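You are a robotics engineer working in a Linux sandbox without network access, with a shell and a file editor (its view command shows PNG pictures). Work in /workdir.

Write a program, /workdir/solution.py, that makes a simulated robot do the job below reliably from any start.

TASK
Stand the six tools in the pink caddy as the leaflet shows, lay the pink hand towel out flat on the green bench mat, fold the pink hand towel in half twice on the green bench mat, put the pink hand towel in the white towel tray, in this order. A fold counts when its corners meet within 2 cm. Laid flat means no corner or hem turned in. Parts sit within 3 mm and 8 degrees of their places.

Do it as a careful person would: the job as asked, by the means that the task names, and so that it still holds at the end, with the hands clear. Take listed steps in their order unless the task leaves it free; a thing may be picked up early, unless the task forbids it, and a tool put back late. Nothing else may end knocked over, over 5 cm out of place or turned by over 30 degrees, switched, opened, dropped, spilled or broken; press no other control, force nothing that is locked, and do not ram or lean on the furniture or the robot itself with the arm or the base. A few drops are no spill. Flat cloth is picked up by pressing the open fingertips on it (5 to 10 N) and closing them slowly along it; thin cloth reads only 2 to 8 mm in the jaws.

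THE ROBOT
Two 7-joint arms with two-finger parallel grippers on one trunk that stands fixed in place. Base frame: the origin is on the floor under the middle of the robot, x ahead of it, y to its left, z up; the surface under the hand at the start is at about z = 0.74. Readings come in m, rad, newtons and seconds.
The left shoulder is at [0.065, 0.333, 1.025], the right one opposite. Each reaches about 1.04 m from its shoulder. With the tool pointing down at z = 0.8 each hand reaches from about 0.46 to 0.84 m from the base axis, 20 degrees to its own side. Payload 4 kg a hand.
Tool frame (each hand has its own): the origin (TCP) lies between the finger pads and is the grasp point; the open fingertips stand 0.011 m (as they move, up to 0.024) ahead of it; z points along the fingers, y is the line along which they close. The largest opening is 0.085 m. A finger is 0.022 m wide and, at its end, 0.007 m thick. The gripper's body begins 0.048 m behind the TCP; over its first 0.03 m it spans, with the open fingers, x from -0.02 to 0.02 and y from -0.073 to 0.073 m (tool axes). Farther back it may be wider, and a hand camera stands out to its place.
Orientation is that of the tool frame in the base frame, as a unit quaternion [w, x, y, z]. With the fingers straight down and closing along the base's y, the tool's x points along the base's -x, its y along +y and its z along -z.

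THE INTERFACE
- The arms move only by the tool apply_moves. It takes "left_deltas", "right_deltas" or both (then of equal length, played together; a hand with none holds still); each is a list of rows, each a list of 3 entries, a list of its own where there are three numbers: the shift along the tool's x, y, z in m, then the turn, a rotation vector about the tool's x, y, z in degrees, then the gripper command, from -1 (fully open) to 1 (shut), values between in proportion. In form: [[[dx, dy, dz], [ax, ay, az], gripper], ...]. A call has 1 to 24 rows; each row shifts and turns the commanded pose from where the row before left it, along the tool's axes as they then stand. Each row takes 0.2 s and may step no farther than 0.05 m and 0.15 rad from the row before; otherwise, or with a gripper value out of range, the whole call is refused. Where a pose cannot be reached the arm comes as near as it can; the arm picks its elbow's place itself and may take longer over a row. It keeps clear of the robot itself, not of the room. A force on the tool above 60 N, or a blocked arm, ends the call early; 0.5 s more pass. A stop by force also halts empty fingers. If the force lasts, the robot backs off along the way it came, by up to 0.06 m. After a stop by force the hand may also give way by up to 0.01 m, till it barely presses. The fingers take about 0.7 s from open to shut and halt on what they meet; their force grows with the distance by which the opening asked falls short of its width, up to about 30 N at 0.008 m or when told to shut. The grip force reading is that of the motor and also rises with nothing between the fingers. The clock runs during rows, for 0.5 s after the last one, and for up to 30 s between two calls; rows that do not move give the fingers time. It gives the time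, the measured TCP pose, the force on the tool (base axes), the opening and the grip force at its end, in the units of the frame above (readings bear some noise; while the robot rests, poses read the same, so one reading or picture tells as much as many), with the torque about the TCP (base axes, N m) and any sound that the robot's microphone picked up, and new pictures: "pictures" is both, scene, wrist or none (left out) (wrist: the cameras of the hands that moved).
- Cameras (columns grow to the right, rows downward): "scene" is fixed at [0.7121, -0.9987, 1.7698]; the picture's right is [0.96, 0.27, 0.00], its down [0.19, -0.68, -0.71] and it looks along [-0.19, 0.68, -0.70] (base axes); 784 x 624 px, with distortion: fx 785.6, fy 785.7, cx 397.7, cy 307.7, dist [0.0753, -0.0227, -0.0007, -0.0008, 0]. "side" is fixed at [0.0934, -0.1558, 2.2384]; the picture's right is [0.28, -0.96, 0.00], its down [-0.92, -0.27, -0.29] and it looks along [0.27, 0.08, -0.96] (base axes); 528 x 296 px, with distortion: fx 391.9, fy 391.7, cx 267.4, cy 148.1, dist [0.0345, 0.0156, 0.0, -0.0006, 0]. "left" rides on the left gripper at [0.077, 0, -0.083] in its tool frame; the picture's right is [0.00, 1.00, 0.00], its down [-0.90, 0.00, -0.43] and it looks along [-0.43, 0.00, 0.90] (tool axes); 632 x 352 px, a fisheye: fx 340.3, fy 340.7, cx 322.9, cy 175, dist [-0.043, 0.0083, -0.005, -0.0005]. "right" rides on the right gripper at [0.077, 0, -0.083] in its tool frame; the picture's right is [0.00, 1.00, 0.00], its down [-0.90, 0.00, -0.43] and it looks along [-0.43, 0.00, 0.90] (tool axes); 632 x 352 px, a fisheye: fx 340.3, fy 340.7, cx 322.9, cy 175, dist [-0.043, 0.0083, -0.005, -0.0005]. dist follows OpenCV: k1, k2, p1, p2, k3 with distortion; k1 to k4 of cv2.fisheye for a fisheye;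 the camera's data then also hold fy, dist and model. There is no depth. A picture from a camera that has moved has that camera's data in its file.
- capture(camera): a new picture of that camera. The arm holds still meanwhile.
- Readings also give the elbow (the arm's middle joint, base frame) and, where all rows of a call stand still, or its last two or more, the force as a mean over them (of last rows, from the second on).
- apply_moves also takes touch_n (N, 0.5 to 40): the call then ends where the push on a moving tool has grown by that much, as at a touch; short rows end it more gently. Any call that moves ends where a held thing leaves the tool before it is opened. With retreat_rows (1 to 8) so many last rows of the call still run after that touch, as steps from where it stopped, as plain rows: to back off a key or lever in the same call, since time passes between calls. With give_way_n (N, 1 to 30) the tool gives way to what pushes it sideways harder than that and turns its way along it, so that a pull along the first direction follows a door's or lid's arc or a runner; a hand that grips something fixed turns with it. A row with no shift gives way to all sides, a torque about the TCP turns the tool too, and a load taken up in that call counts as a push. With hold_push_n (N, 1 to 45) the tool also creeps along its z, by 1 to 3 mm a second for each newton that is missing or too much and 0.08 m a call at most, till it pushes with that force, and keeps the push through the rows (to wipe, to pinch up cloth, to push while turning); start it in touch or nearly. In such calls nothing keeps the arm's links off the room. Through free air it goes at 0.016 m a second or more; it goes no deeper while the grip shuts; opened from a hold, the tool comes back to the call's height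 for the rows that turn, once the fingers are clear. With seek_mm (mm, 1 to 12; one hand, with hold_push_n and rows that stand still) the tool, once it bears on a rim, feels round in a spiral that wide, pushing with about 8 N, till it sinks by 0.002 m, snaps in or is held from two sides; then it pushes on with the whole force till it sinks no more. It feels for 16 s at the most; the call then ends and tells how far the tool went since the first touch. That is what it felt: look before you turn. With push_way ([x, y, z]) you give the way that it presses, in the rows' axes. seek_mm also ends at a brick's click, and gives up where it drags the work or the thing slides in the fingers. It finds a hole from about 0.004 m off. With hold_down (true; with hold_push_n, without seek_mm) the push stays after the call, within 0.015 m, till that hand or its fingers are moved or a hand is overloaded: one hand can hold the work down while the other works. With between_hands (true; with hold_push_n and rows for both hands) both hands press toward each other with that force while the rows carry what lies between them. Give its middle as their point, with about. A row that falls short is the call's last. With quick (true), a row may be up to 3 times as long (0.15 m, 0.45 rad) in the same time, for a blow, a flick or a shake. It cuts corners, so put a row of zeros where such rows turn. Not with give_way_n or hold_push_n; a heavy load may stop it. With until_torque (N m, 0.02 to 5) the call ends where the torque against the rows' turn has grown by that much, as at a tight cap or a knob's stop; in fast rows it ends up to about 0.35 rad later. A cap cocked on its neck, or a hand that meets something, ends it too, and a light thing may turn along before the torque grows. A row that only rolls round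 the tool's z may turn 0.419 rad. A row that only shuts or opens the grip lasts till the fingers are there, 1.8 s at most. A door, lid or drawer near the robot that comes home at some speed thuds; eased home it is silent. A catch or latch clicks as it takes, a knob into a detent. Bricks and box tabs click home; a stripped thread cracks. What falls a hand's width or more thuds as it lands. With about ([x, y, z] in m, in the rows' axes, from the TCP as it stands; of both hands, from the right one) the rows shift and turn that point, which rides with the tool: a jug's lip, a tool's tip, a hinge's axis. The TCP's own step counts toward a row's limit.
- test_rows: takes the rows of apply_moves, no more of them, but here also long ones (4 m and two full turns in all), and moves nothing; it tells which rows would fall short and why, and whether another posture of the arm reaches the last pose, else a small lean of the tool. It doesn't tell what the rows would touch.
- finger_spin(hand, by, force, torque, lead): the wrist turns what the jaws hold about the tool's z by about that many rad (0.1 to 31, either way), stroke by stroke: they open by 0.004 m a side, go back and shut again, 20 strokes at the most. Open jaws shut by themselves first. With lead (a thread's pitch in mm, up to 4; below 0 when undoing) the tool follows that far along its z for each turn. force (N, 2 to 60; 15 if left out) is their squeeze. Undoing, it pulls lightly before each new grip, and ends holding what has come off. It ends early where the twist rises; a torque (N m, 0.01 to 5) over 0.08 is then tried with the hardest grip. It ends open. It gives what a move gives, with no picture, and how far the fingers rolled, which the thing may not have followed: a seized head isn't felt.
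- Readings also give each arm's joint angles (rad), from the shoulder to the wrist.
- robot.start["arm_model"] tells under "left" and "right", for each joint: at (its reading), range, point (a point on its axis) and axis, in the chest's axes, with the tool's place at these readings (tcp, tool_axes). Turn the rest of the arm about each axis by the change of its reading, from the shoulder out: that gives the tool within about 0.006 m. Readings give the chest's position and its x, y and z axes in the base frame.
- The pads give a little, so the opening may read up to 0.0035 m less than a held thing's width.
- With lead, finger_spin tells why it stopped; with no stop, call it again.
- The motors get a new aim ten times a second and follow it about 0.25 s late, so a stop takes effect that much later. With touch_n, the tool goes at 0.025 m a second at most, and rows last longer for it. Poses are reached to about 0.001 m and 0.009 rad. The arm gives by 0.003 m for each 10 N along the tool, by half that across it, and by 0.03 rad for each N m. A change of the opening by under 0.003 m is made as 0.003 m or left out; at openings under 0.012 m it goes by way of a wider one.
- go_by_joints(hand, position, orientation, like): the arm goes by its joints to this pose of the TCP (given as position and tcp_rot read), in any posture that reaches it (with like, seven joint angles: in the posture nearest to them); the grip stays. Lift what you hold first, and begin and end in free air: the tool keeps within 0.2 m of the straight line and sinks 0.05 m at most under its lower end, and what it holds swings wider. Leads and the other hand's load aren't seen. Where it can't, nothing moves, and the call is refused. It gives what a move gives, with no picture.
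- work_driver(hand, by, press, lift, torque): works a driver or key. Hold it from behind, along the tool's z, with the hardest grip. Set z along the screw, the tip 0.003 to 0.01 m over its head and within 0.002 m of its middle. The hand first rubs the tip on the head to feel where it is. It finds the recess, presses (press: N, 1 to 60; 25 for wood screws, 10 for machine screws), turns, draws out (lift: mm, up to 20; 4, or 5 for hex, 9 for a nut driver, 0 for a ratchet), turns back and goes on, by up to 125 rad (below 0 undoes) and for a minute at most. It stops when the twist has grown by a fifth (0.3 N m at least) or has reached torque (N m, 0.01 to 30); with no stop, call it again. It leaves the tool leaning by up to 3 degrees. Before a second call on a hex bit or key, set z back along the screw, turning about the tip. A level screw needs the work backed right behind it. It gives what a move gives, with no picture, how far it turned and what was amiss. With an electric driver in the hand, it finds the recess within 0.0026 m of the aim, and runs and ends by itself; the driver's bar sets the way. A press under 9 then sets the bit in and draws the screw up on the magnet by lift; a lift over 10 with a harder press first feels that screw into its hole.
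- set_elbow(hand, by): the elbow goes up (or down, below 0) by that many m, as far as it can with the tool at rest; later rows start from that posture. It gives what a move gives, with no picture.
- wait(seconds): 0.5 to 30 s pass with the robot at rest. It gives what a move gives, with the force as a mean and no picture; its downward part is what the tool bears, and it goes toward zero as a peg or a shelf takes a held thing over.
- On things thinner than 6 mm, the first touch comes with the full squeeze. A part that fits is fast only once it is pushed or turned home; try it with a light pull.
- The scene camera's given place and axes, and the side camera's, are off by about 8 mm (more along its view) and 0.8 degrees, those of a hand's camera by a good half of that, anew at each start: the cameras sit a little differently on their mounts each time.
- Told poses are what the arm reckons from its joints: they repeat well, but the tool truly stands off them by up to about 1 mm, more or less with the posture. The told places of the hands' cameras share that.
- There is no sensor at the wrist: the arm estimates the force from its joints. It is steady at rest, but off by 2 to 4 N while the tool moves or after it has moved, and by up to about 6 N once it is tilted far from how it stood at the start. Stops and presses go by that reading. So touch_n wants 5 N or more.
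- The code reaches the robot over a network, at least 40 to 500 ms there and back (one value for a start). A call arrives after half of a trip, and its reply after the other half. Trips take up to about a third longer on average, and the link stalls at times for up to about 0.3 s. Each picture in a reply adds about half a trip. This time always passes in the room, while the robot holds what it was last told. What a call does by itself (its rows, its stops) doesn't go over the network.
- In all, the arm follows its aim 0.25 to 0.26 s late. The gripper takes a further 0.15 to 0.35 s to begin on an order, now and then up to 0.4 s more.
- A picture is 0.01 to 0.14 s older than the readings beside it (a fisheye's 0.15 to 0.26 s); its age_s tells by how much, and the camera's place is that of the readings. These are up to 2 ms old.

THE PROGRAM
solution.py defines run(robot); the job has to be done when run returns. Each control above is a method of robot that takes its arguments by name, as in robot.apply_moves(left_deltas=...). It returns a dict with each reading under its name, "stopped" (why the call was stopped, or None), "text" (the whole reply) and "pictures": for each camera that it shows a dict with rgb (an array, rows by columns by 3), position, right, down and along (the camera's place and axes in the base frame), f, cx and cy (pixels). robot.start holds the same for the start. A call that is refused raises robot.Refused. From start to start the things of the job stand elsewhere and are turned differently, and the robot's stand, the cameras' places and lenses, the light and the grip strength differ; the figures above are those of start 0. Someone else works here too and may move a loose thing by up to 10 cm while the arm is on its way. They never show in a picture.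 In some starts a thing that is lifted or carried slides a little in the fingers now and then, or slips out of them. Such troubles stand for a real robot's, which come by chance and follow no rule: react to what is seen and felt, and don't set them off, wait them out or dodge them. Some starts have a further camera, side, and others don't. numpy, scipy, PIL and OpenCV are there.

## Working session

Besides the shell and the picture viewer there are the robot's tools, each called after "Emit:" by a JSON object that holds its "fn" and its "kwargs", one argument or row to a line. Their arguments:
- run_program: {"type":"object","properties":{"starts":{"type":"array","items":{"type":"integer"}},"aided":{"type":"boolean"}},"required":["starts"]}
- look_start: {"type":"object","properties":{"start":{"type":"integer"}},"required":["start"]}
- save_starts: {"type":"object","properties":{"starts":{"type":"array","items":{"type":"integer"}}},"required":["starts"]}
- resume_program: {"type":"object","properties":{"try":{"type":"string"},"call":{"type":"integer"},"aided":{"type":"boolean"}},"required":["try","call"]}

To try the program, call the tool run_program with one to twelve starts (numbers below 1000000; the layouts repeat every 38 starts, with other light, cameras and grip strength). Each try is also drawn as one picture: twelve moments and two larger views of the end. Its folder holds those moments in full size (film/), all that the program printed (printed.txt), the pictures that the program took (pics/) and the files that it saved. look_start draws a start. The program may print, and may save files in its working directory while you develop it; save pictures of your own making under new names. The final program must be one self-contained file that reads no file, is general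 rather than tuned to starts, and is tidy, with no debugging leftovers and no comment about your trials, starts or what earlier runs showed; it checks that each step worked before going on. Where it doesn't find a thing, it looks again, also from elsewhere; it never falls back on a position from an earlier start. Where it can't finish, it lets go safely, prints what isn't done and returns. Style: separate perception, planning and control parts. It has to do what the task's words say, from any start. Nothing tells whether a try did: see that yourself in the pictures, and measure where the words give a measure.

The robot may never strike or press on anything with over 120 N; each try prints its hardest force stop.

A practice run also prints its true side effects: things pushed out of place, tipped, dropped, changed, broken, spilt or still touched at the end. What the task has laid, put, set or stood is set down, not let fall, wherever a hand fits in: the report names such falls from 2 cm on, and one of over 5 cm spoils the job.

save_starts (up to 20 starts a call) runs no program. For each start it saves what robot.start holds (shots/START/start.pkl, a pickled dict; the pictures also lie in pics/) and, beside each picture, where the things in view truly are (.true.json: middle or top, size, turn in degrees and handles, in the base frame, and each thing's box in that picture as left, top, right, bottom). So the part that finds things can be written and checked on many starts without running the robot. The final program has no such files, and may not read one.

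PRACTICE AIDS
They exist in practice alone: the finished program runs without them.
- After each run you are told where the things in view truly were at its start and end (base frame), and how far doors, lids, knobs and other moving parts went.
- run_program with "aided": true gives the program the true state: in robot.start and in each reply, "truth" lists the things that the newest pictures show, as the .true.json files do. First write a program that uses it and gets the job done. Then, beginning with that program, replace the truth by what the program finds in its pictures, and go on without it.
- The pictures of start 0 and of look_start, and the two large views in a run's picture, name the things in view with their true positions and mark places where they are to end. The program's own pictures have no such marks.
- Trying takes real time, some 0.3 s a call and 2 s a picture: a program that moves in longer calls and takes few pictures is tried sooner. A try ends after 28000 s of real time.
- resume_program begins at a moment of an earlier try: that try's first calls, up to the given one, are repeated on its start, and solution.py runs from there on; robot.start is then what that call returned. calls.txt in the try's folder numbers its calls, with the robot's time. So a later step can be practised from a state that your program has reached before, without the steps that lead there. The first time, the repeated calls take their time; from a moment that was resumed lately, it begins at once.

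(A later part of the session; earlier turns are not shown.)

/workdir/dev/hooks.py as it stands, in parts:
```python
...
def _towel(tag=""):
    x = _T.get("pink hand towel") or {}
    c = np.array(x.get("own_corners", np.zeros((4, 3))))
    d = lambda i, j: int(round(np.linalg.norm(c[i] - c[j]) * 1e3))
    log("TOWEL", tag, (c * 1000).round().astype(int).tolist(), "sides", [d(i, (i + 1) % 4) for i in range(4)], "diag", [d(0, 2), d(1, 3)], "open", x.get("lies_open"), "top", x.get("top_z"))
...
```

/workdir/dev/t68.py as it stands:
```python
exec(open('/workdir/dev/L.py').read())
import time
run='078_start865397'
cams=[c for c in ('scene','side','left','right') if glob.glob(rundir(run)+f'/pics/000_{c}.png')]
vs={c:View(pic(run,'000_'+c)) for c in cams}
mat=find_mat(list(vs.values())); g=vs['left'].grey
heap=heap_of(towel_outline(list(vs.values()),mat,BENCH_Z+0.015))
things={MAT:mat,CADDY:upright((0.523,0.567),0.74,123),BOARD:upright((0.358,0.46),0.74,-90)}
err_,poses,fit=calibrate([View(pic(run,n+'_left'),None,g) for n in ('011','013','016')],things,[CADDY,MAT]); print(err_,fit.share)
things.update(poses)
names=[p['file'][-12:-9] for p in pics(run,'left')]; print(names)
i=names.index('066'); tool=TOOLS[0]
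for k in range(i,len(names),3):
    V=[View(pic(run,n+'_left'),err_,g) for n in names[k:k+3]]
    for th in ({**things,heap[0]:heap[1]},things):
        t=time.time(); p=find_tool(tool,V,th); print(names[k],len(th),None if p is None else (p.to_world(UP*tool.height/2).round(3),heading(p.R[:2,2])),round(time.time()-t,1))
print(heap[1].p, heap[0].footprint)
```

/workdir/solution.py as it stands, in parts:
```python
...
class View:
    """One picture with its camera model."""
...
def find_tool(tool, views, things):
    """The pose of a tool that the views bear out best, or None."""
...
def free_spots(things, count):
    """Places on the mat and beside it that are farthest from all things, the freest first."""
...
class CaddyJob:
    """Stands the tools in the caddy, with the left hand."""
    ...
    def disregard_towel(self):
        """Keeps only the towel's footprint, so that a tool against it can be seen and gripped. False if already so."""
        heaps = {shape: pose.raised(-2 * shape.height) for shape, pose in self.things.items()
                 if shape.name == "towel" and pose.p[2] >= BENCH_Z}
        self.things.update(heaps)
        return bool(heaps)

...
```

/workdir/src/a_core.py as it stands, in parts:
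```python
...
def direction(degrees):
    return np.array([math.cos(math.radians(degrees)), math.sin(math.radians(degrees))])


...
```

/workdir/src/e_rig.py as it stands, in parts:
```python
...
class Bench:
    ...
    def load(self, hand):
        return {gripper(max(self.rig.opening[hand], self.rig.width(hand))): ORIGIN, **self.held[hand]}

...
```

View /workdir/view/a.png

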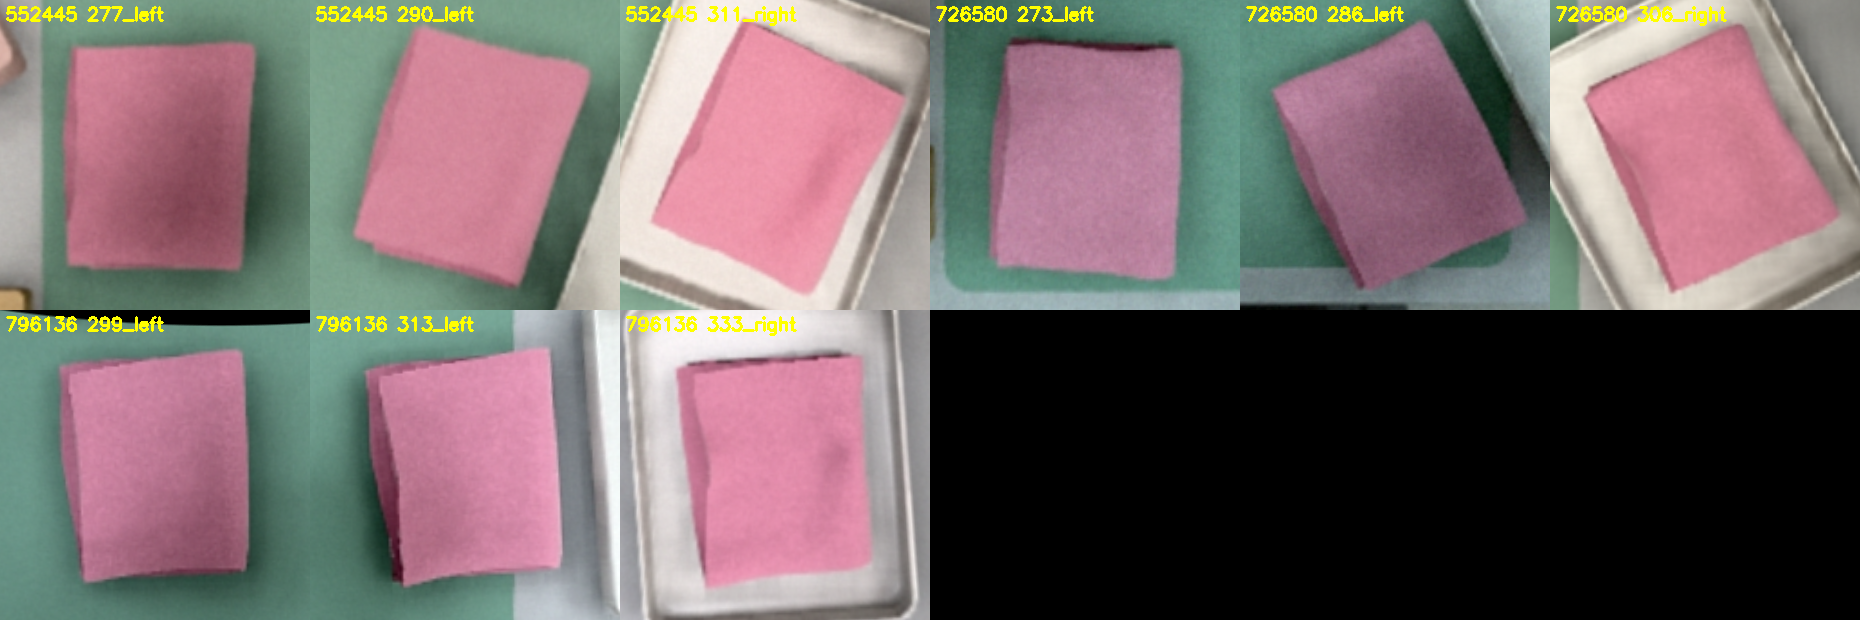

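```bash
cd /workdir && grep -n "short" src/d_cloth.py | head; cat > dev/t70.py <<'EOF'
exec(open('/workdir/dev/L.py').read())
S=[]
for r in sorted(glob.glob('/workdir/runs/069_*')+glob.glob('/workdir/runs/07[02]_*')):
    fs=sorted(glob.glob(r+'/d*_towel.pkl'))
    if not fs: continue
    d=pickle.load(open(fs[-1],'rb'))
    if len(d.get('ways',[]))!=2: continue
    c=np.array(d['truth']['pink hand towel']['own_corners']); c=c[np.argsort(c[:,2])]
    h,o=d['ways']; q=np.c_[c[:,:2]@direction(o),c[:,:2]@direction(h)]*1e3; q-=q[0]
    if np.abs(q).max()<45: S.append(q); print(r[-12:],q[1:,0].round(),q[1:,1].round())
for a,b in (([10.8,11,5.1],[-10.4,-8.4,-7.7]),([5.1,9.7,-1],[2.4,-2.5,-2.8]),([14.5,18.2,10.5],[-8.9,-6.3,-7.9]),([8.1,17.4,2.8],[-1.4,-4.8,-10.8]),([10.1,11.2,1.8],[-3.3,-.7,-6.8]),([12.9,1.1,2.1],[-6.2,8,5]),([10.7,22.3,15],[-2.8,5.7,3.1])):
    S.append(np.c_[[0]+a,[0]+b])
S=np.array(S); print(len(S),S.mean(0).round(1).T,S.std(0).round(1).T)
for dl in (-6,-4,-3,-2,0,2):
    T=S.copy(); T[:,2:,0]+=dl
    sp=np.linalg.norm(T[:,:,None]-T[:,None],axis=-1).max((1,2)); print(dl,sp.mean().round(1),(sp>20).sum(),(sp>17).sum())
EOF
timeout 100 python3 dev/t70.py; sed -n '/^class Fold/,/^def plan_folding/p' src/d_cloth.py | head -70
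```

```text
97:    over the bench, short of the mirror image of their pinches by what the crease takes up.
106:    short: float
142:        end = start + 2 * reach - (self.length + self.fold.short) * unit(reach)
350:    """Pairs of tips that may be the ends of a short edge, each with a merit and the edge's outward heading."""
368:        options = [(end - short * direction(way), drag) for short, drag in ((0, 0.08), (0, 0.05), (0.025, 0.05))]
377:    """The carry that takes the towel by the ends of a short edge and lays it out at the place; or None.
069_start152 [ 5.  7. -8.] [-4. -1. -2.]
069_start153 [ 7.  9. -4.] [-6. -1.  1.]
069_start154 [ 9.  5. -0.] [-2.  3. -2.]
069_start158 [ 6.  6. -5.] [ 0.  2. -4.]
069_start160 [11. 10.  3.] [-7. -1. -2.]
069_start161 [10.  5. -3.] [-4.  4.  0.]
069_start163 [10. 12.  3.] [-3. -7. -7.]
069_start166 [  6.  10. -10.] [-5. -5. -2.]
069_start168 [16. -1. -3.] [-2. -0. -7.]
069_start169 [ 6.  9. -4.] [-7. -3. -2.]
069_start170 [ 3. 11. -9.] [-4. -0.  1.]
070_start194 [16.  2.  0.] [-8. -5. -5.]
070_start202 [11. 12.  4.] [-9. -9. -4.]
070_start209 [17. -0. -2.] [-6. -2. -8.]
070_start210 [12. 10.  3.] [-6. -6. -0.]
070_start211 [ 5.  4. -6.] [-9. -6. -2.]
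070_start212 [12. 11.  3.] [-8. -4. -8.]
070_start214 [ 8. 12.  1.] [-9. -6. -6.]
070_start215 [15.  1. -3.] [-12.  -2.  -3.]
070_start216 [ 6.  7. -7.] [-4. -1.  2.]
070_start217 [ 9. 14.  5.] [-4.  4.  2.]
072_start228 [13.  8.  1.] [-4.  3. -1.]
072_start232 [10.  6. -2.] [-6.  2. -1.]
072_start247 [11.  1. -3.] [-1. -0. -6.]
072_start248 [12. 15.  8.] [ -4.  -0. -16.]
072_start250 [ 9. 12. -0.] [-5. -3. -5.]
072_start252 [12. 14.  7.] [ -4.  -3. -11.]
072_start254 [ 8. 14.  5.] [-5. -5. -6.]
35 [[ 0.  10.   9.1  0.3]
 [ 0.  -5.1 -1.8 -3.8]] [[0.  3.5 5.4 5.4]
 [0.  3.  4.  4.3]]
-6 17.5 8 18
-4 16.2 7 14
-3 15.8 7 10
-2 15.5 6 9
0 15.3 4 11
2 15.6 4 12
class Fold:
    """The measures of a fold.

    The layers are pinched at an inset from the side, by leaning hands. These come down to a height
    over the bench, short of the mirror image of their pinches by what the crease takes up.
    """
    layers: int
    thickness: float
    opening: float
    hem: float
    inset: float
    lean: float
    height: float
    short: float
    release: float
    brush: tuple

    @property
    def slide(self):
        return self.opening / 2 - 0.004


FIRST_FOLDS = (Fold(1, CLOTH, 0.026, 0.008, 0.022, 4, 0.021, 0.008, 0.021, ((0.015, 0.004), (0.015, 0.015))),
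               Fold(1, CLOTH, 0.04, 0.014, 0.024, 4, 0.024, 0.012, 0.026, ((0.026, 0.005), (0.015, 0.015))))
SECOND_FOLD = Fold(2, 4 * CLOTH, 0.05, 0.017, 0.086, 8, 0.035, 0.0135, 0.03, ((0.045, -0.005), (0.015, 0.015)))


@dataclass
class Turnover:
    """How an edge is laid on the opposite one: on each side the fingertips go in an arc from their start.

    The goals are the corners that stay down, and the skew (degrees) turns the upper half against them.
    At the end the fingers open a little and brush the hem forward, so that it falls flat.
    """
    fold: Fold
    way: float
    length: float
    skew: float
    starts: dict
    goals: dict
    wipes, tilts, leans = False, Lay.tilts, Lay.leans

    @property
    def span(self):
        return np.linalg.norm(self.starts[max(self.starts)] - self.starts[min(self.starts)])

    def end(self, side):
        start, across = self.starts[side], direction(self.way + 90)
        reach = self.goals[side] - side * self.fold.inset * across - start
        end = start + 2 * reach - (self.length + self.fold.short) * unit(reach)
        pivot = np.mean(list(self.goals.values()), axis=0) - 0.75 * self.length * direction(self.way)
        return pivot + rot("z", self.skew)[:2, :2] @ (end - pivot)

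    def curve(self, side, span):
        angle, travel = np.radians(np.linspace(0, 180, 9)), self.end(side) - self.starts[side]
        free = self.length - 2 * (self.fold.hem + self.fold.slide) - 0.01
        height = np.linspace(0.012, self.fold.height, 9) + 0.36 * free * np.sin(angle)
        return np.c_[self.starts[side] + np.outer((1 - np.cos(angle)) / 2, travel), BENCH_Z + height]

    def lifting(self, pose, top):
        return [top]

    def leaving(self, R, opening):
        ahead = at_height(direction(self.way), 0.0)
        return *(along * ahead + up * UP for along, up in self.fold.brush), self.fold.release


def leaning(R, way, lean):
    """These axes of a hand, with its fingers turned toward the way by so many degrees."""
    return rot(at_height(direction(way - 90), 0.0), lean) @ R
```

```bash
cd /workdir && cat >> dev/t68.py <<'EOF'
class B: pass
b=B(); b.rig=None; b.things={**things,heap[0]:heap[1]}
job=CaddyJob(b); print(job.disregard_towel(),job.disregard_towel(),b.things[heap[0]].p)
V=[View(pic(run,n+'_left'),err_,g) for n in names[i:i+3]]
p=find_tool(tool,V,b.things); print(p.p); print(free_spots(b.things,3))
EOF
sed -i 's/for k in range(i,len(names),3):/for k in []:/' dev/t68.py; timeout 100 python3 dev/t68.py | tail -4; timeout 100 python3 dev/names.py; awk 'length>120' solution.py | wc -l; grep -c "hooks\|pickle\|truth" solution.py; cp solution.py sol_079.py; shuf -i 1000-999999 -n 10 | tr '\n' ' '
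```

```text
 [ 0.0572  0.1361]]
True False [0.4187 0.1167 0.64  ]
[0.4692 0.2421 0.753 ]
[array([0.6108, 0.3191]), array([0.5508, 0.3391]), array([0.6108, 0.2491])]
undefined self top
unused ['run']
unused methods []
unknown self attrs []
0
0
682803 389491 501572 684197 118766 756524 126961 696376 734151 706299 
```

Emit:
{"fn": "run_program", "kwargs": {
  "starts": [682803,389491,501572,684197,118766,756524,126961,696376,734151,706299]
}}

```text
start 682803: the program ran to its end; ended at 2014 s after 828 calls; force stops 0; side effects: none; picture: runs/079_start682803/film.png
truly, at the start (base frame, m): manicure caddy middle [0.609, 0.243, 0.76], turned -98.0 degrees; almond oil bottle middle [0.5, 0.27, 0.784], turned -89.0 degrees; shine block middle [0.41, 0.176, 0.785], turned -141.0 degrees; glass nail file middle [0.501, 0.229, 0.806], turned -89.0 degrees; dusting brush middle [0.407, 0.31, 0.789], turned -116.0 degrees; corrector pen middle [0.501, 0.311, 0.8], turned -89.0 degrees; balm stick middle [0.499, 0.351, 0.781], turned -89.0 degrees; pink hand towel middle [0.533, -0.131, 0.758], its own corners [[0.524, -0.094, 0.743], [0.457, -0.203, 0.743], [0.651, -0.261, 0.743], [0.648, -0.005, 0.746]], 47% lying open; green bench mat top [0.588, -0.07, 0.74], turned -90.0 degrees; towel tray top [0.627, -0.415, 0.744], turned -117.0 degrees; left manicure caddy parts board middle [0.5, 0.291, 0.752], turned -89.0 degrees
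truly, at the end (base frame, m): manicure caddy middle [0.609, 0.243, 0.76], turned -98.0 degrees; almond oil bottle middle [0.622, 0.337, 0.792], turned -99.0 degrees; shine block middle [0.617, 0.298, 0.797], turned -98.0 degrees; glass nail file middle [0.611, 0.26, 0.815], turned -98.0 degrees; dusting brush middle [0.606, 0.226, 0.802], turned -158.0 degrees; corrector pen middle [0.602, 0.189, 0.808], turned -98.0 degrees; balm stick middle [0.595, 0.15, 0.789], turned -98.0 degrees; pink hand towel middle [0.618, -0.421, 0.757], its own corners [[0.571, -0.325, 0.748], [0.582, -0.328, 0.765], [0.579, -0.322, 0.759], [0.588, -0.314, 0.754]], 26% lying open; green bench mat top [0.588, -0.07, 0.74], turned -90.0 degrees; towel tray top [0.627, -0.415, 0.744], turned -117.0 degrees; left manicure caddy parts board middle [0.5, 0.291, 0.752], turned -89.0 degrees; white towel tray middle [0.627, -0.415, 0.755], turned -117.0 degrees

start 389491: the program ran to its end; ended at 0 s after 0 calls; force stops 0; side effects: none; picture: runs/079_start389491/film.png
truly, at the start (base frame, m): manicure caddy middle [0.787, -0.335, 0.76], turned -127.0 degrees; almond oil bottle middle [0.65, -0.186, 0.784], turned -128.0 degrees; shine block middle [0.6, -0.249, 0.789], turned -128.0 degrees; glass nail file middle [0.625, -0.218, 0.806], turned -128.0 degrees; dusting brush middle [0.766, -0.169, 0.789], turned -9.0 degrees; corrector pen middle [0.677, -0.154, 0.8], turned -128.0 degrees; balm stick middle [0.7, -0.122, 0.781], turned -128.0 degrees; pink hand towel middle [0.499, -0.595, 0.758], its own corners [[0.511, -0.566, 0.743], [0.397, -0.595, 0.744], [0.561, -0.73, 0.743], [0.662, -0.585, 0.745]], 41% lying open; green bench mat top [0.508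, -0.536, 0.74], turned -135.0 degrees; towel tray top [0.32, -0.715, 0.744], turned -158.0 degrees; left manicure caddy parts board middle [0.663, -0.169, 0.752], turned -128.0 degrees; white towel tray middle [0.32, -0.715, 0.755], turned -158.0 degrees; manicure caddy leaflet middle [0.779, -0.765, 0.873], turned -154.0 degrees
truly, at the end (base frame, m): manicure caddy middle [0.787, -0.335, 0.76], turned -127.0 degrees; almond oil bottle middle [0.65, -0.186, 0.784], turned -128.0 degrees; shine block middle [0.6, -0.249, 0.789], turned -128.0 degrees; glass nail file middle [0.625, -0.218, 0.806], turned -128.0 degrees; dusting brush middle [0.766, -0.169, 0.789], turned -9.0 degrees; corrector pen middle [0.677, -0.154, 0.8], turned -128.0 degrees; balm stick middle [0.7, -0.122, 0.781], turned -128.0 degrees; pink hand towel middle [0.499, -0.595, 0.758], its own corners [[0.511, -0.566, 0.743], [0.397, -0.595, 0.744], [0.561, -0.73, 0.743], [0.662, -0.585, 0.745]], 41% lying open; green bench mat top [0.508, -0.536, 0.74], turned -135.0 degrees; towel tray top [0.32, -0.715, 0.744], turned -158.0 degrees; left manicure caddy parts board middle [0.663, -0.169, 0.752], turned -128.0 degrees; white towel tray middle [0.32, -0.715, 0.755], turned -158.0 degrees; manicure caddy leaflet middle [0.779, -0.765, 0.873], turned -154.0 degrees
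Stopped, as the bench stands at a slant, where only one hand reaches the mat. Not done: standing the almond oil bottle in the caddy; standing the shine block in the caddy; standing the dusting brush in the caddy; standing the glass nail file in the caddy; standing the balm stick in the caddy; standing the corrector pen in the caddy; laying the towel out flat; folding it twice; putting it in the tray.

start 501572: the program ran to its end; ended at 670 s after 293 calls; force stops 0; side effects: none; picture: runs/079_start501572/film.png
truly, at the start (base frame, m): manicure caddy middle [0.56, 0.397, 0.76], turned -105.0 degrees; almond oil bottle middle [0.337, 0.382, 0.753], turned -105.0 degrees; shine block middle [0.435, 0.205, 0.789], turned -90.0 degrees; glass nail file middle [0.435, 0.245, 0.806], turned -90.0 degrees; dusting brush middle [0.437, 0.41, 0.793], turned -91.0 degrees; corrector pen middle [0.437, 0.327, 0.8], turned -90.0 degrees; balm stick middle [0.436, 0.367, 0.781], turned -90.0 degrees; pink hand towel middle [0.464, -0.031, 0.756], its own corners [[0.452, 0.0, 0.743], [0.395, -0.101, 0.743], [0.597, -0.092, 0.743], [0.571, 0.104, 0.745]], 43% lying open; green bench mat top [0.538, -0.02, 0.74], turned -90.0 degrees; towel tray top [0.473, -0.375, 0.744], turned -80.0 degrees; left manicure caddy parts board middle [0.436, 0.307, 0.752], turned -91.0 degrees; white towel tray middle [0.473, -0.375, 0.755], turned -80.0 degrees
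truly, at the end (base frame, m): manicure caddy middle [0.56, 0.397, 0.76], turned -105.0 degrees; almond oil bottle middle [0.585, 0.488, 0.792], turned -172.0 degrees; shine block middle [0.574, 0.45, 0.797], turned -104.0 degrees; glass nail file middle [0.565, 0.414, 0.815], turned -105.0 degrees; dusting brush middle [0.556, 0.38, 0.802], turned -105.0 degrees; corrector pen middle [0.548, 0.343, 0.808], turned -105.0 degrees; balm stick middle [0.537, 0.305, 0.789], turned -105.0 degrees; pink hand towel middle [0.473, -0.38, 0.757], its own corners [[0.379, -0.335, 0.747], [0.383, -0.333, 0.764], [0.38, -0.326, 0.756], [0.381, -0.326, 0.75]], 26% lying open; green bench mat top [0.538, -0.02, 0.74], turned -90.0 degrees; towel tray top [0.473, -0.375, 0.744], turned -80.0 degrees; left manicure caddy parts board middle [0.437, 0.307, 0.752], turned -91.0 degrees; white towel tray middle [0.473, -0.375, 0.755], turned -80.0 degrees

start 684197: the program ran to its end; ended at 1038 s after 437 calls; force stops 0; side effects: none; picture: runs/079_start684197/film.png
truly, at the start (base frame, m): manicure caddy middle [0.675, 0.449, 0.76], turned -104.0 degrees; almond oil bottle middle [0.449, 0.415, 0.78], turned -90.0 degrees; shine block middle [0.452, 0.342, 0.785], turned 103.0 degrees; glass nail file middle [0.508, 0.348, 0.806], turned -90.0 degrees; dusting brush middle [0.56, 0.452, 0.789], turned 18.0 degrees; corrector pen middle [0.509, 0.43, 0.8], turned -90.0 degrees; balm stick middle [0.508, 0.47, 0.781], turned -90.0 degrees; pink hand towel middle [0.617, 0.053, 0.758], its own corners [[0.597, 0.086, 0.743], [0.569, -0.037, 0.743], [0.775, 0.042, 0.743], [0.624, 0.177, 0.746]], 36% lying open; green bench mat top [0.638, 0.08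, 0.74], turned -90.0 degrees; towel tray top [0.659, -0.255, 0.744], turned -98.0 degrees; left manicure caddy parts board middle [0.508, 0.41, 0.752], turned -90.0 degrees
truly, at the end (base frame, m): manicure caddy middle [0.675, 0.449, 0.76], turned -104.0 degrees; almond oil bottle middle [0.698, 0.541, 0.792], turned -104.0 degrees; shine block middle [0.689, 0.502, 0.797], turned 166.0 degrees; glass nail file middle [0.68, 0.466, 0.815], turned -104.0 degrees; dusting brush middle [0.671, 0.432, 0.802], turned 16.0 degrees; corrector pen middle [0.664, 0.395, 0.808], turned -103.0 degrees; balm stick middle [0.653, 0.357, 0.789], turned -104.0 degrees; pink hand towel middle [0.66, -0.264, 0.757], its own corners [[0.756, -0.226, 0.767], [0.754, -0.218, 0.747], [0.753, -0.212, 0.753], [0.761, -0.215, 0.758]], 26% lying open; green bench mat top [0.638, 0.08, 0.74], turned -90.0 degrees; towel tray top [0.659, -0.255, 0.744], turned -98.0 degrees; left manicure caddy parts board middle [0.507, 0.41, 0.752], turned -90.0 degrees; white towel tray middle [0.659, -0.255, 0.755], turned -98.0 degrees

start 118766: the program ran to its end; ended at 662 s after 285 calls; force stops 0; side effects: none; picture: runs/079_start118766/film.png
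truly, at the start (base frame, m): manicure caddy middle [0.607, 0.305, 0.76], turned -96.0 degrees; almond oil bottle middle [0.516, 0.324, 0.78], turned 120.0 degrees; shine block middle [0.4, 0.248, 0.785], turned -36.0 degrees; glass nail file middle [0.458, 0.298, 0.806], turned -90.0 degrees; dusting brush middle [0.406, 0.301, 0.789], turned -58.0 degrees; corrector pen middle [0.459, 0.38, 0.8], turned -90.0 degrees; balm stick middle [0.458, 0.42, 0.781], turned -90.0 degrees; pink hand towel middle [0.538, 0.057, 0.757], its own corners [[0.526, 0.089, 0.743], [0.459, -0.013, 0.743], [0.662, 0.002, 0.748], [0.667, 0.175, 0.744]], 44% lying open; green bench mat top [0.588, 0.03, 0.74], turned -90.0 degrees; towel tray top [0.617, -0.324, 0.744], turned -78.0 degrees; left manicure caddy parts board middle [0.458, 0.36, 0.752], turned -90.0 degrees
truly, at the end (base frame, m): manicure caddy middle [0.607, 0.305, 0.76], turned -96.0 degrees; almond oil bottle middle [0.618, 0.399, 0.792], turned 114.0 degrees; shine block middle [0.613, 0.36, 0.797], turned -6.0 degrees; glass nail file middle [0.609, 0.323, 0.815], turned -96.0 degrees; dusting brush middle [0.606, 0.288, 0.802], turned -36.0 degrees; corrector pen middle [0.603, 0.249, 0.808], turned -96.0 degrees; balm stick middle [0.597, 0.211, 0.789], turned -96.0 degrees; pink hand towel middle [0.61, -0.329, 0.757], its own corners [[0.509, -0.297, 0.748], [0.516, -0.295, 0.77], [0.509, -0.295, 0.758], [0.514, -0.278, 0.752]], 26% lying open; green bench mat top [0.588, 0.03, 0.74], turned -90.0 degrees; towel tray top [0.617, -0.324, 0.744], turned -78.0 degrees; left manicure caddy parts board middle [0.457, 0.36, 0.752], turned -90.0 degrees; white towel tray middle [0.617, -0.324, 0.755], turned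 -78.0 degrees

start 756524: the program ran to its end; ended at 3252 s after 1102 calls; force stops 0; side effects: none; picture: runs/079_start756524/film.png
truly, at the start (base frame, m): manicure caddy middle [0.5, 0.222, 0.76], turned 86.0 degrees; almond oil bottle middle [0.308, 0.189, 0.784], turned -90.0 degrees; shine block middle [0.248, 0.203, 0.785], turned 133.0 degrees; glass nail file middle [0.308, 0.148, 0.806], turned -90.0 degrees; dusting brush middle [0.368, 0.261, 0.789], turned -24.0 degrees; corrector pen middle [0.309, 0.23, 0.8], turned -90.0 degrees; balm stick middle [0.308, 0.27, 0.781], turned -90.0 degrees; pink hand towel middle [0.37, -0.181, 0.758], its own corners [[0.367, -0.139, 0.743], [0.286, -0.239, 0.743], [0.471, -0.261, 0.755], [0.497, -0.067, 0.744]], 40% lying open; green bench mat top [0.438, -0.12, 0.74], turned -90.0 degrees; towel tray top [0.415, -0.416, 0.744], turned -62.0 degrees; left manicure caddy parts board middle [0.308, 0.21, 0.752], turned -90.0 degrees; white towel tray middle [0.415, -0.416, 0.755], turned -62.0 degrees; manicure caddy leaflet middle [0.788, -0.12, 0.873], turned -72.0 degrees
truly, at the end (base frame, m): manicure caddy middle [0.498, 0.22, 0.76], turned 86.0 degrees; almond oil bottle middle [0.49, 0.125, 0.792], turned -94.0 degrees; shine block middle [0.494, 0.165, 0.797], turned 86.0 degrees; glass nail file middle [0.496, 0.203, 0.815], turned -94.0 degrees; dusting brush middle [0.499, 0.238, 0.802], turned -34.0 degrees; corrector pen middle [0.503, 0.277, 0.808], turned -35.0 degrees; balm stick middle [0.505, 0.315, 0.789], turned -95.0 degrees; pink hand towel middle [0.42, -0.424, 0.757], its own corners [[0.315, -0.403, 0.754], [0.311, -0.402, 0.76], [0.318, -0.413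, 0.765], [0.318, -0.416, 0.748]], 26% lying open; green bench mat top [0.438, -0.12, 0.74], turned -90.0 degrees; towel tray top [0.415, -0.417, 0.744], turned -62.0 degrees; left manicure caddy parts board middle [0.308, 0.21, 0.752], turned -90.0 degrees; white towel tray middle [0.415, -0.417, 0.755], turned -62.0 degrees

start 126961: the program ran to its end; ended at 844 s after 361 calls; force stops 0; side effects: none; picture: runs/079_start126961/film.png
truly, at the start (base frame, m): manicure caddy middle [0.706, 0.182, 0.76], turned 149.0 degrees; almond oil bottle middle [0.453, 0.327, 0.78], turned 55.0 degrees; shine block middle [0.527, 0.119, 0.789], turned -86.0 degrees; glass nail file middle [0.524, 0.159, 0.806], turned -86.0 degrees; dusting brush middle [0.563, 0.326, 0.789], turned 120.0 degrees; corrector pen middle [0.52, 0.241, 0.8], turned -86.0 degrees; balm stick middle [0.516, 0.281, 0.781], turned -86.0 degrees; pink hand towel middle [0.632, -0.148, 0.756], its own corners [[0.62, -0.109, 0.743], [0.563, -0.224, 0.743], [0.741, -0.284, 0.743], [0.751, -0.019, 0.746]], 49% lying open; green bench mat top [0.638, -0.12, 0.74], turned -90.0 degrees; towel tray top [0.656, -0.426, 0.744], turned -115.0 degrees; left manicure caddy parts board middle [0.52, 0.221, 0.752], turned -86.0 degrees; white towel tray middle [0.656, -0.426, 0.755], turned -115.0 degrees
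truly, at the end (base frame, m): manicure caddy middle [0.706, 0.182, 0.76], turned 149.0 degrees; almond oil bottle middle [0.787, 0.134, 0.792], turned 55.0 degrees; shine block middle [0.753, 0.154, 0.797], turned 149.0 degrees; glass nail file middle [0.721, 0.173, 0.815], turned -31.0 degrees; dusting brush middle [0.691, 0.191, 0.802], turned 149.0 degrees; corrector pen middle [0.661, 0.211, 0.808], turned -90.0 degrees; balm stick middle [0.625, 0.23, 0.789], turned -31.0 degrees; pink hand towel middle [0.649, -0.436, 0.758], its own corners [[0.757, -0.415, 0.747], [0.745, -0.408, 0.765], [0.751, -0.408, 0.759], [0.753, -0.41, 0.753]], 26% lying open; green bench mat top [0.638, -0.12, 0.74], turned -90.0 degrees; towel tray top [0.656, -0.426, 0.744], turned -115.0 degrees; left manicure caddy parts board middle [0.52, 0.22, 0.752], turned -86.0 degrees; white towel tray middle [0.656, -0.426, 0.755], turned -115.0 degrees

start 696376: the program ran to its end; ended at 599 s after 265 calls; force stops 0; side effects: none; picture: runs/079_start696376/film.png
truly, at the start (base frame, m): manicure caddy middle [0.55, 0.162, 0.76], turned 170.0 degrees; almond oil bottle middle [0.372, 0.308, 0.78], turned 107.0 degrees; shine block middle [0.379, 0.231, 0.785], turned 175.0 degrees; glass nail file middle [0.331, 0.159, 0.806], turned -85.0 degrees; dusting brush middle [0.316, 0.323, 0.793], turned -85.0 degrees; corrector pen middle [0.325, 0.241, 0.8], turned -85.0 degrees; balm stick middle [0.32, 0.28, 0.781], turned -85.0 degrees; pink hand towel middle [0.463, -0.076, 0.757], its own corners [[0.451, -0.045, 0.743], [0.399, -0.153, 0.744], [0.603, -0.122, 0.743], [0.562, 0.069, 0.745]], 45% lying open; green bench mat top [0.488, -0.07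, 0.74], turned -90.0 degrees; towel tray top [0.474, -0.335, 0.744], turned -118.0 degrees; white towel tray middle [0.474, -0.335, 0.755], turned -118.0 degrees; left manicure caddy parts board middle [0.325, 0.221, 0.752], turned -85.0 degrees; manicure caddy leaflet middle [0.831, -0.061, 0.873], turned -92.0 degrees
truly, at the end (base frame, m): manicure caddy middle [0.55, 0.162, 0.76], turned 170.0 degrees; almond oil bottle middle [0.643, 0.146, 0.792], turned 154.0 degrees; shine block middle [0.604, 0.152, 0.797], turned 170.0 degrees; glass nail file middle [0.568, 0.159, 0.815], turned -10.0 degrees; dusting brush middle [0.533, 0.164, 0.802], turned -70.0 degrees; corrector pen middle [0.497, 0.172, 0.808], turned -69.0 degrees; balm stick middle [0.457, 0.177, 0.789], turned 170.0 degrees; pink hand towel middle [0.47, -0.334, 0.756], its own corners [[0.574, -0.31, 0.752], [0.579, -0.314, 0.758], [0.572, -0.323, 0.769], [0.575, -0.318, 0.748]], 27% lying open; green bench mat top [0.488, -0.07, 0.74], turned -90.0 degrees; towel tray top [0.474, -0.335, 0.744], turned -118.0 degrees; left manicure caddy parts board middle [0.325, 0.221, 0.752], turned -85.0 degrees; white towel tray middle [0.474, -0.335, 0.755], turned -118.0 degrees

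start 734151: the program ran to its end; ended at 0 s after 0 calls; force stops 0; side effects: none; picture: runs/079_start734151/film.png
truly, at the start (base frame, m): manicure caddy middle [0.787, -0.335, 0.76], turned -127.0 degrees; almond oil bottle middle [0.65, -0.186, 0.784], turned -128.0 degrees; shine block middle [0.6, -0.249, 0.789], turned -128.0 degrees; glass nail file middle [0.625, -0.218, 0.806], turned -128.0 degrees; dusting brush middle [0.766, -0.169, 0.789], turned -9.0 degrees; corrector pen middle [0.677, -0.154, 0.8], turned -128.0 degrees; balm stick middle [0.7, -0.122, 0.781], turned -128.0 degrees; pink hand towel middle [0.499, -0.595, 0.758], its own corners [[0.511, -0.566, 0.743], [0.397, -0.595, 0.744], [0.561, -0.73, 0.743], [0.662, -0.585, 0.745]], 41% lying open; green bench mat top [0.508, -0.536, 0.74], turned -135.0 degrees; towel tray top [0.32, -0.715, 0.744], turned -158.0 degrees; left manicure caddy parts board middle [0.663, -0.169, 0.752], turned -128.0 degrees
truly, at the end (base frame, m): manicure caddy middle [0.787, -0.335, 0.76], turned -127.0 degrees; almond oil bottle middle [0.65, -0.186, 0.784], turned -128.0 degrees; shine block middle [0.6, -0.249, 0.789], turned -128.0 degrees; glass nail file middle [0.625, -0.218, 0.806], turned -128.0 degrees; dusting brush middle [0.766, -0.169, 0.789], turned -9.0 degrees; corrector pen middle [0.677, -0.154, 0.8], turned -128.0 degrees; balm stick middle [0.7, -0.122, 0.781], turned -128.0 degrees; pink hand towel middle [0.499, -0.595, 0.758], its own corners [[0.511, -0.566, 0.743], [0.397, -0.595, 0.744], [0.561, -0.73, 0.743], [0.662, -0.585, 0.745]], 41% lying open; green bench mat top [0.508, -0.536, 0.74], turned -135.0 degrees; towel tray top [0.32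, -0.715, 0.744], turned -158.0 degrees; left manicure caddy parts board middle [0.663, -0.169, 0.752], turned -128.0 degrees
Stopped, as the bench stands at a slant, where only one hand reaches the mat. Not done: standing the almond oil bottle in the caddy; standing the shine block in the caddy; standing the dusting brush in the caddy; standing the glass nail file in the caddy; standing the balm stick in the caddy; standing the corrector pen in the caddy; laying the towel out flat; folding it twice; putting it in the tray.

start 706299: the program ran to its end; ended at 2285 s after 861 calls; force stops 0; side effects: none; picture: runs/079_start706299/film.png
truly, at the start (base frame, m): manicure caddy middle [0.754, 0.387, 0.76], turned -86.0 degrees; almond oil bottle middle [0.629, 0.369, 0.78], turned 143.0 degrees; shine block middle [0.573, 0.253, 0.789], turned -90.0 degrees; glass nail file middle [0.573, 0.293, 0.806], turned -90.0 degrees; dusting brush middle [0.574, 0.458, 0.793], turned -90.0 degrees; corrector pen middle [0.575, 0.375, 0.8], turned -90.0 degrees; balm stick middle [0.574, 0.415, 0.781], turned -90.0 degrees; pink hand towel middle [0.703, -0.007, 0.758], its own corners [[0.687, 0.023, 0.743], [0.639, -0.089, 0.745], [0.83, -0.016, 0.743], [0.718, 0.11, 0.747]], 33% lying open; green bench mat top [0.738, 0.03, 0.74], turned -90.0 degrees; towel tray top [0.736, -0.327, 0.744], turned -84.0 degrees; left manicure caddy parts board middle [0.573, 0.355, 0.752], turned -90.0 degrees
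truly, at the end (base frame, m): manicure caddy middle [0.754, 0.388, 0.76], turned -86.0 degrees; almond oil bottle middle [0.748, 0.482, 0.792], turned 147.0 degrees; shine block middle [0.751, 0.443, 0.797], turned -87.0 degrees; glass nail file middle [0.753, 0.406, 0.815], turned -86.0 degrees; dusting brush middle [0.755, 0.37, 0.802], turned -86.0 degrees; corrector pen middle [0.759, 0.333, 0.808], turned -87.0 degrees; balm stick middle [0.76, 0.294, 0.789], turned -86.0 degrees; pink hand towel middle [0.738, -0.341, 0.757], its own corners [[0.826, -0.28, 0.759], [0.825, -0.268, 0.751], [0.819, -0.285, 0.747], [0.816, -0.28, 0.764]], 26% lying open; green bench mat top [0.738, 0.03, 0.74], turned -90.0 degrees; towel tray top [0.736, -0.327, 0.744], turned -84.0 degrees; left manicure caddy parts board middle [0.574, 0.355, 0.752], turned -90.0 degrees; white towel tray middle [0.736, -0.327, 0.755], turned -84.0 degrees
```

```bash
cd /workdir && cmp solution.py sol_079.py && python3 -c "
import numpy as np
C={682803:[[0.571, -0.325], [0.582, -0.328], [0.579, -0.322], [0.588, -0.314]],
501572:[[0.379, -0.335], [0.383, -0.333], [0.38, -0.326], [0.381, -0.326]],
684197:[[0.756, -0.226], [0.754, -0.218], [0.753, -0.212], [0.761, -0.215]],
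118766:[[0.509, -0.297], [0.516, -0.295], [0.509, -0.295], [0.514, -0.278]],
756524:[[0.315, -0.403], [0.311, -0.402], [0.318, -0.413], [0.318, -0.416]],
126961:[[0.757, -0.415], [0.745, -0.408], [0.751, -0.408], [0.753, -0.41]],
696376:[[0.574, -0.31], [0.579, -0.314], [0.572, -0.323], [0.575, -0.318]],
706299:[[0.826, -0.28], [0.825, -0.268], [0.819, -0.285], [0.816, -0.28]]}
for k,c in C.items():
    c=np.array(c); print(k,round(1e3*max(np.linalg.norm(a-b) for a in c for b in c),1))
"
```

```text
682803 20.2
501572 9.2
684197 14.3
118766 19.6
756524 15.7
126961 13.9
696376 13.2
706299 18.0
```

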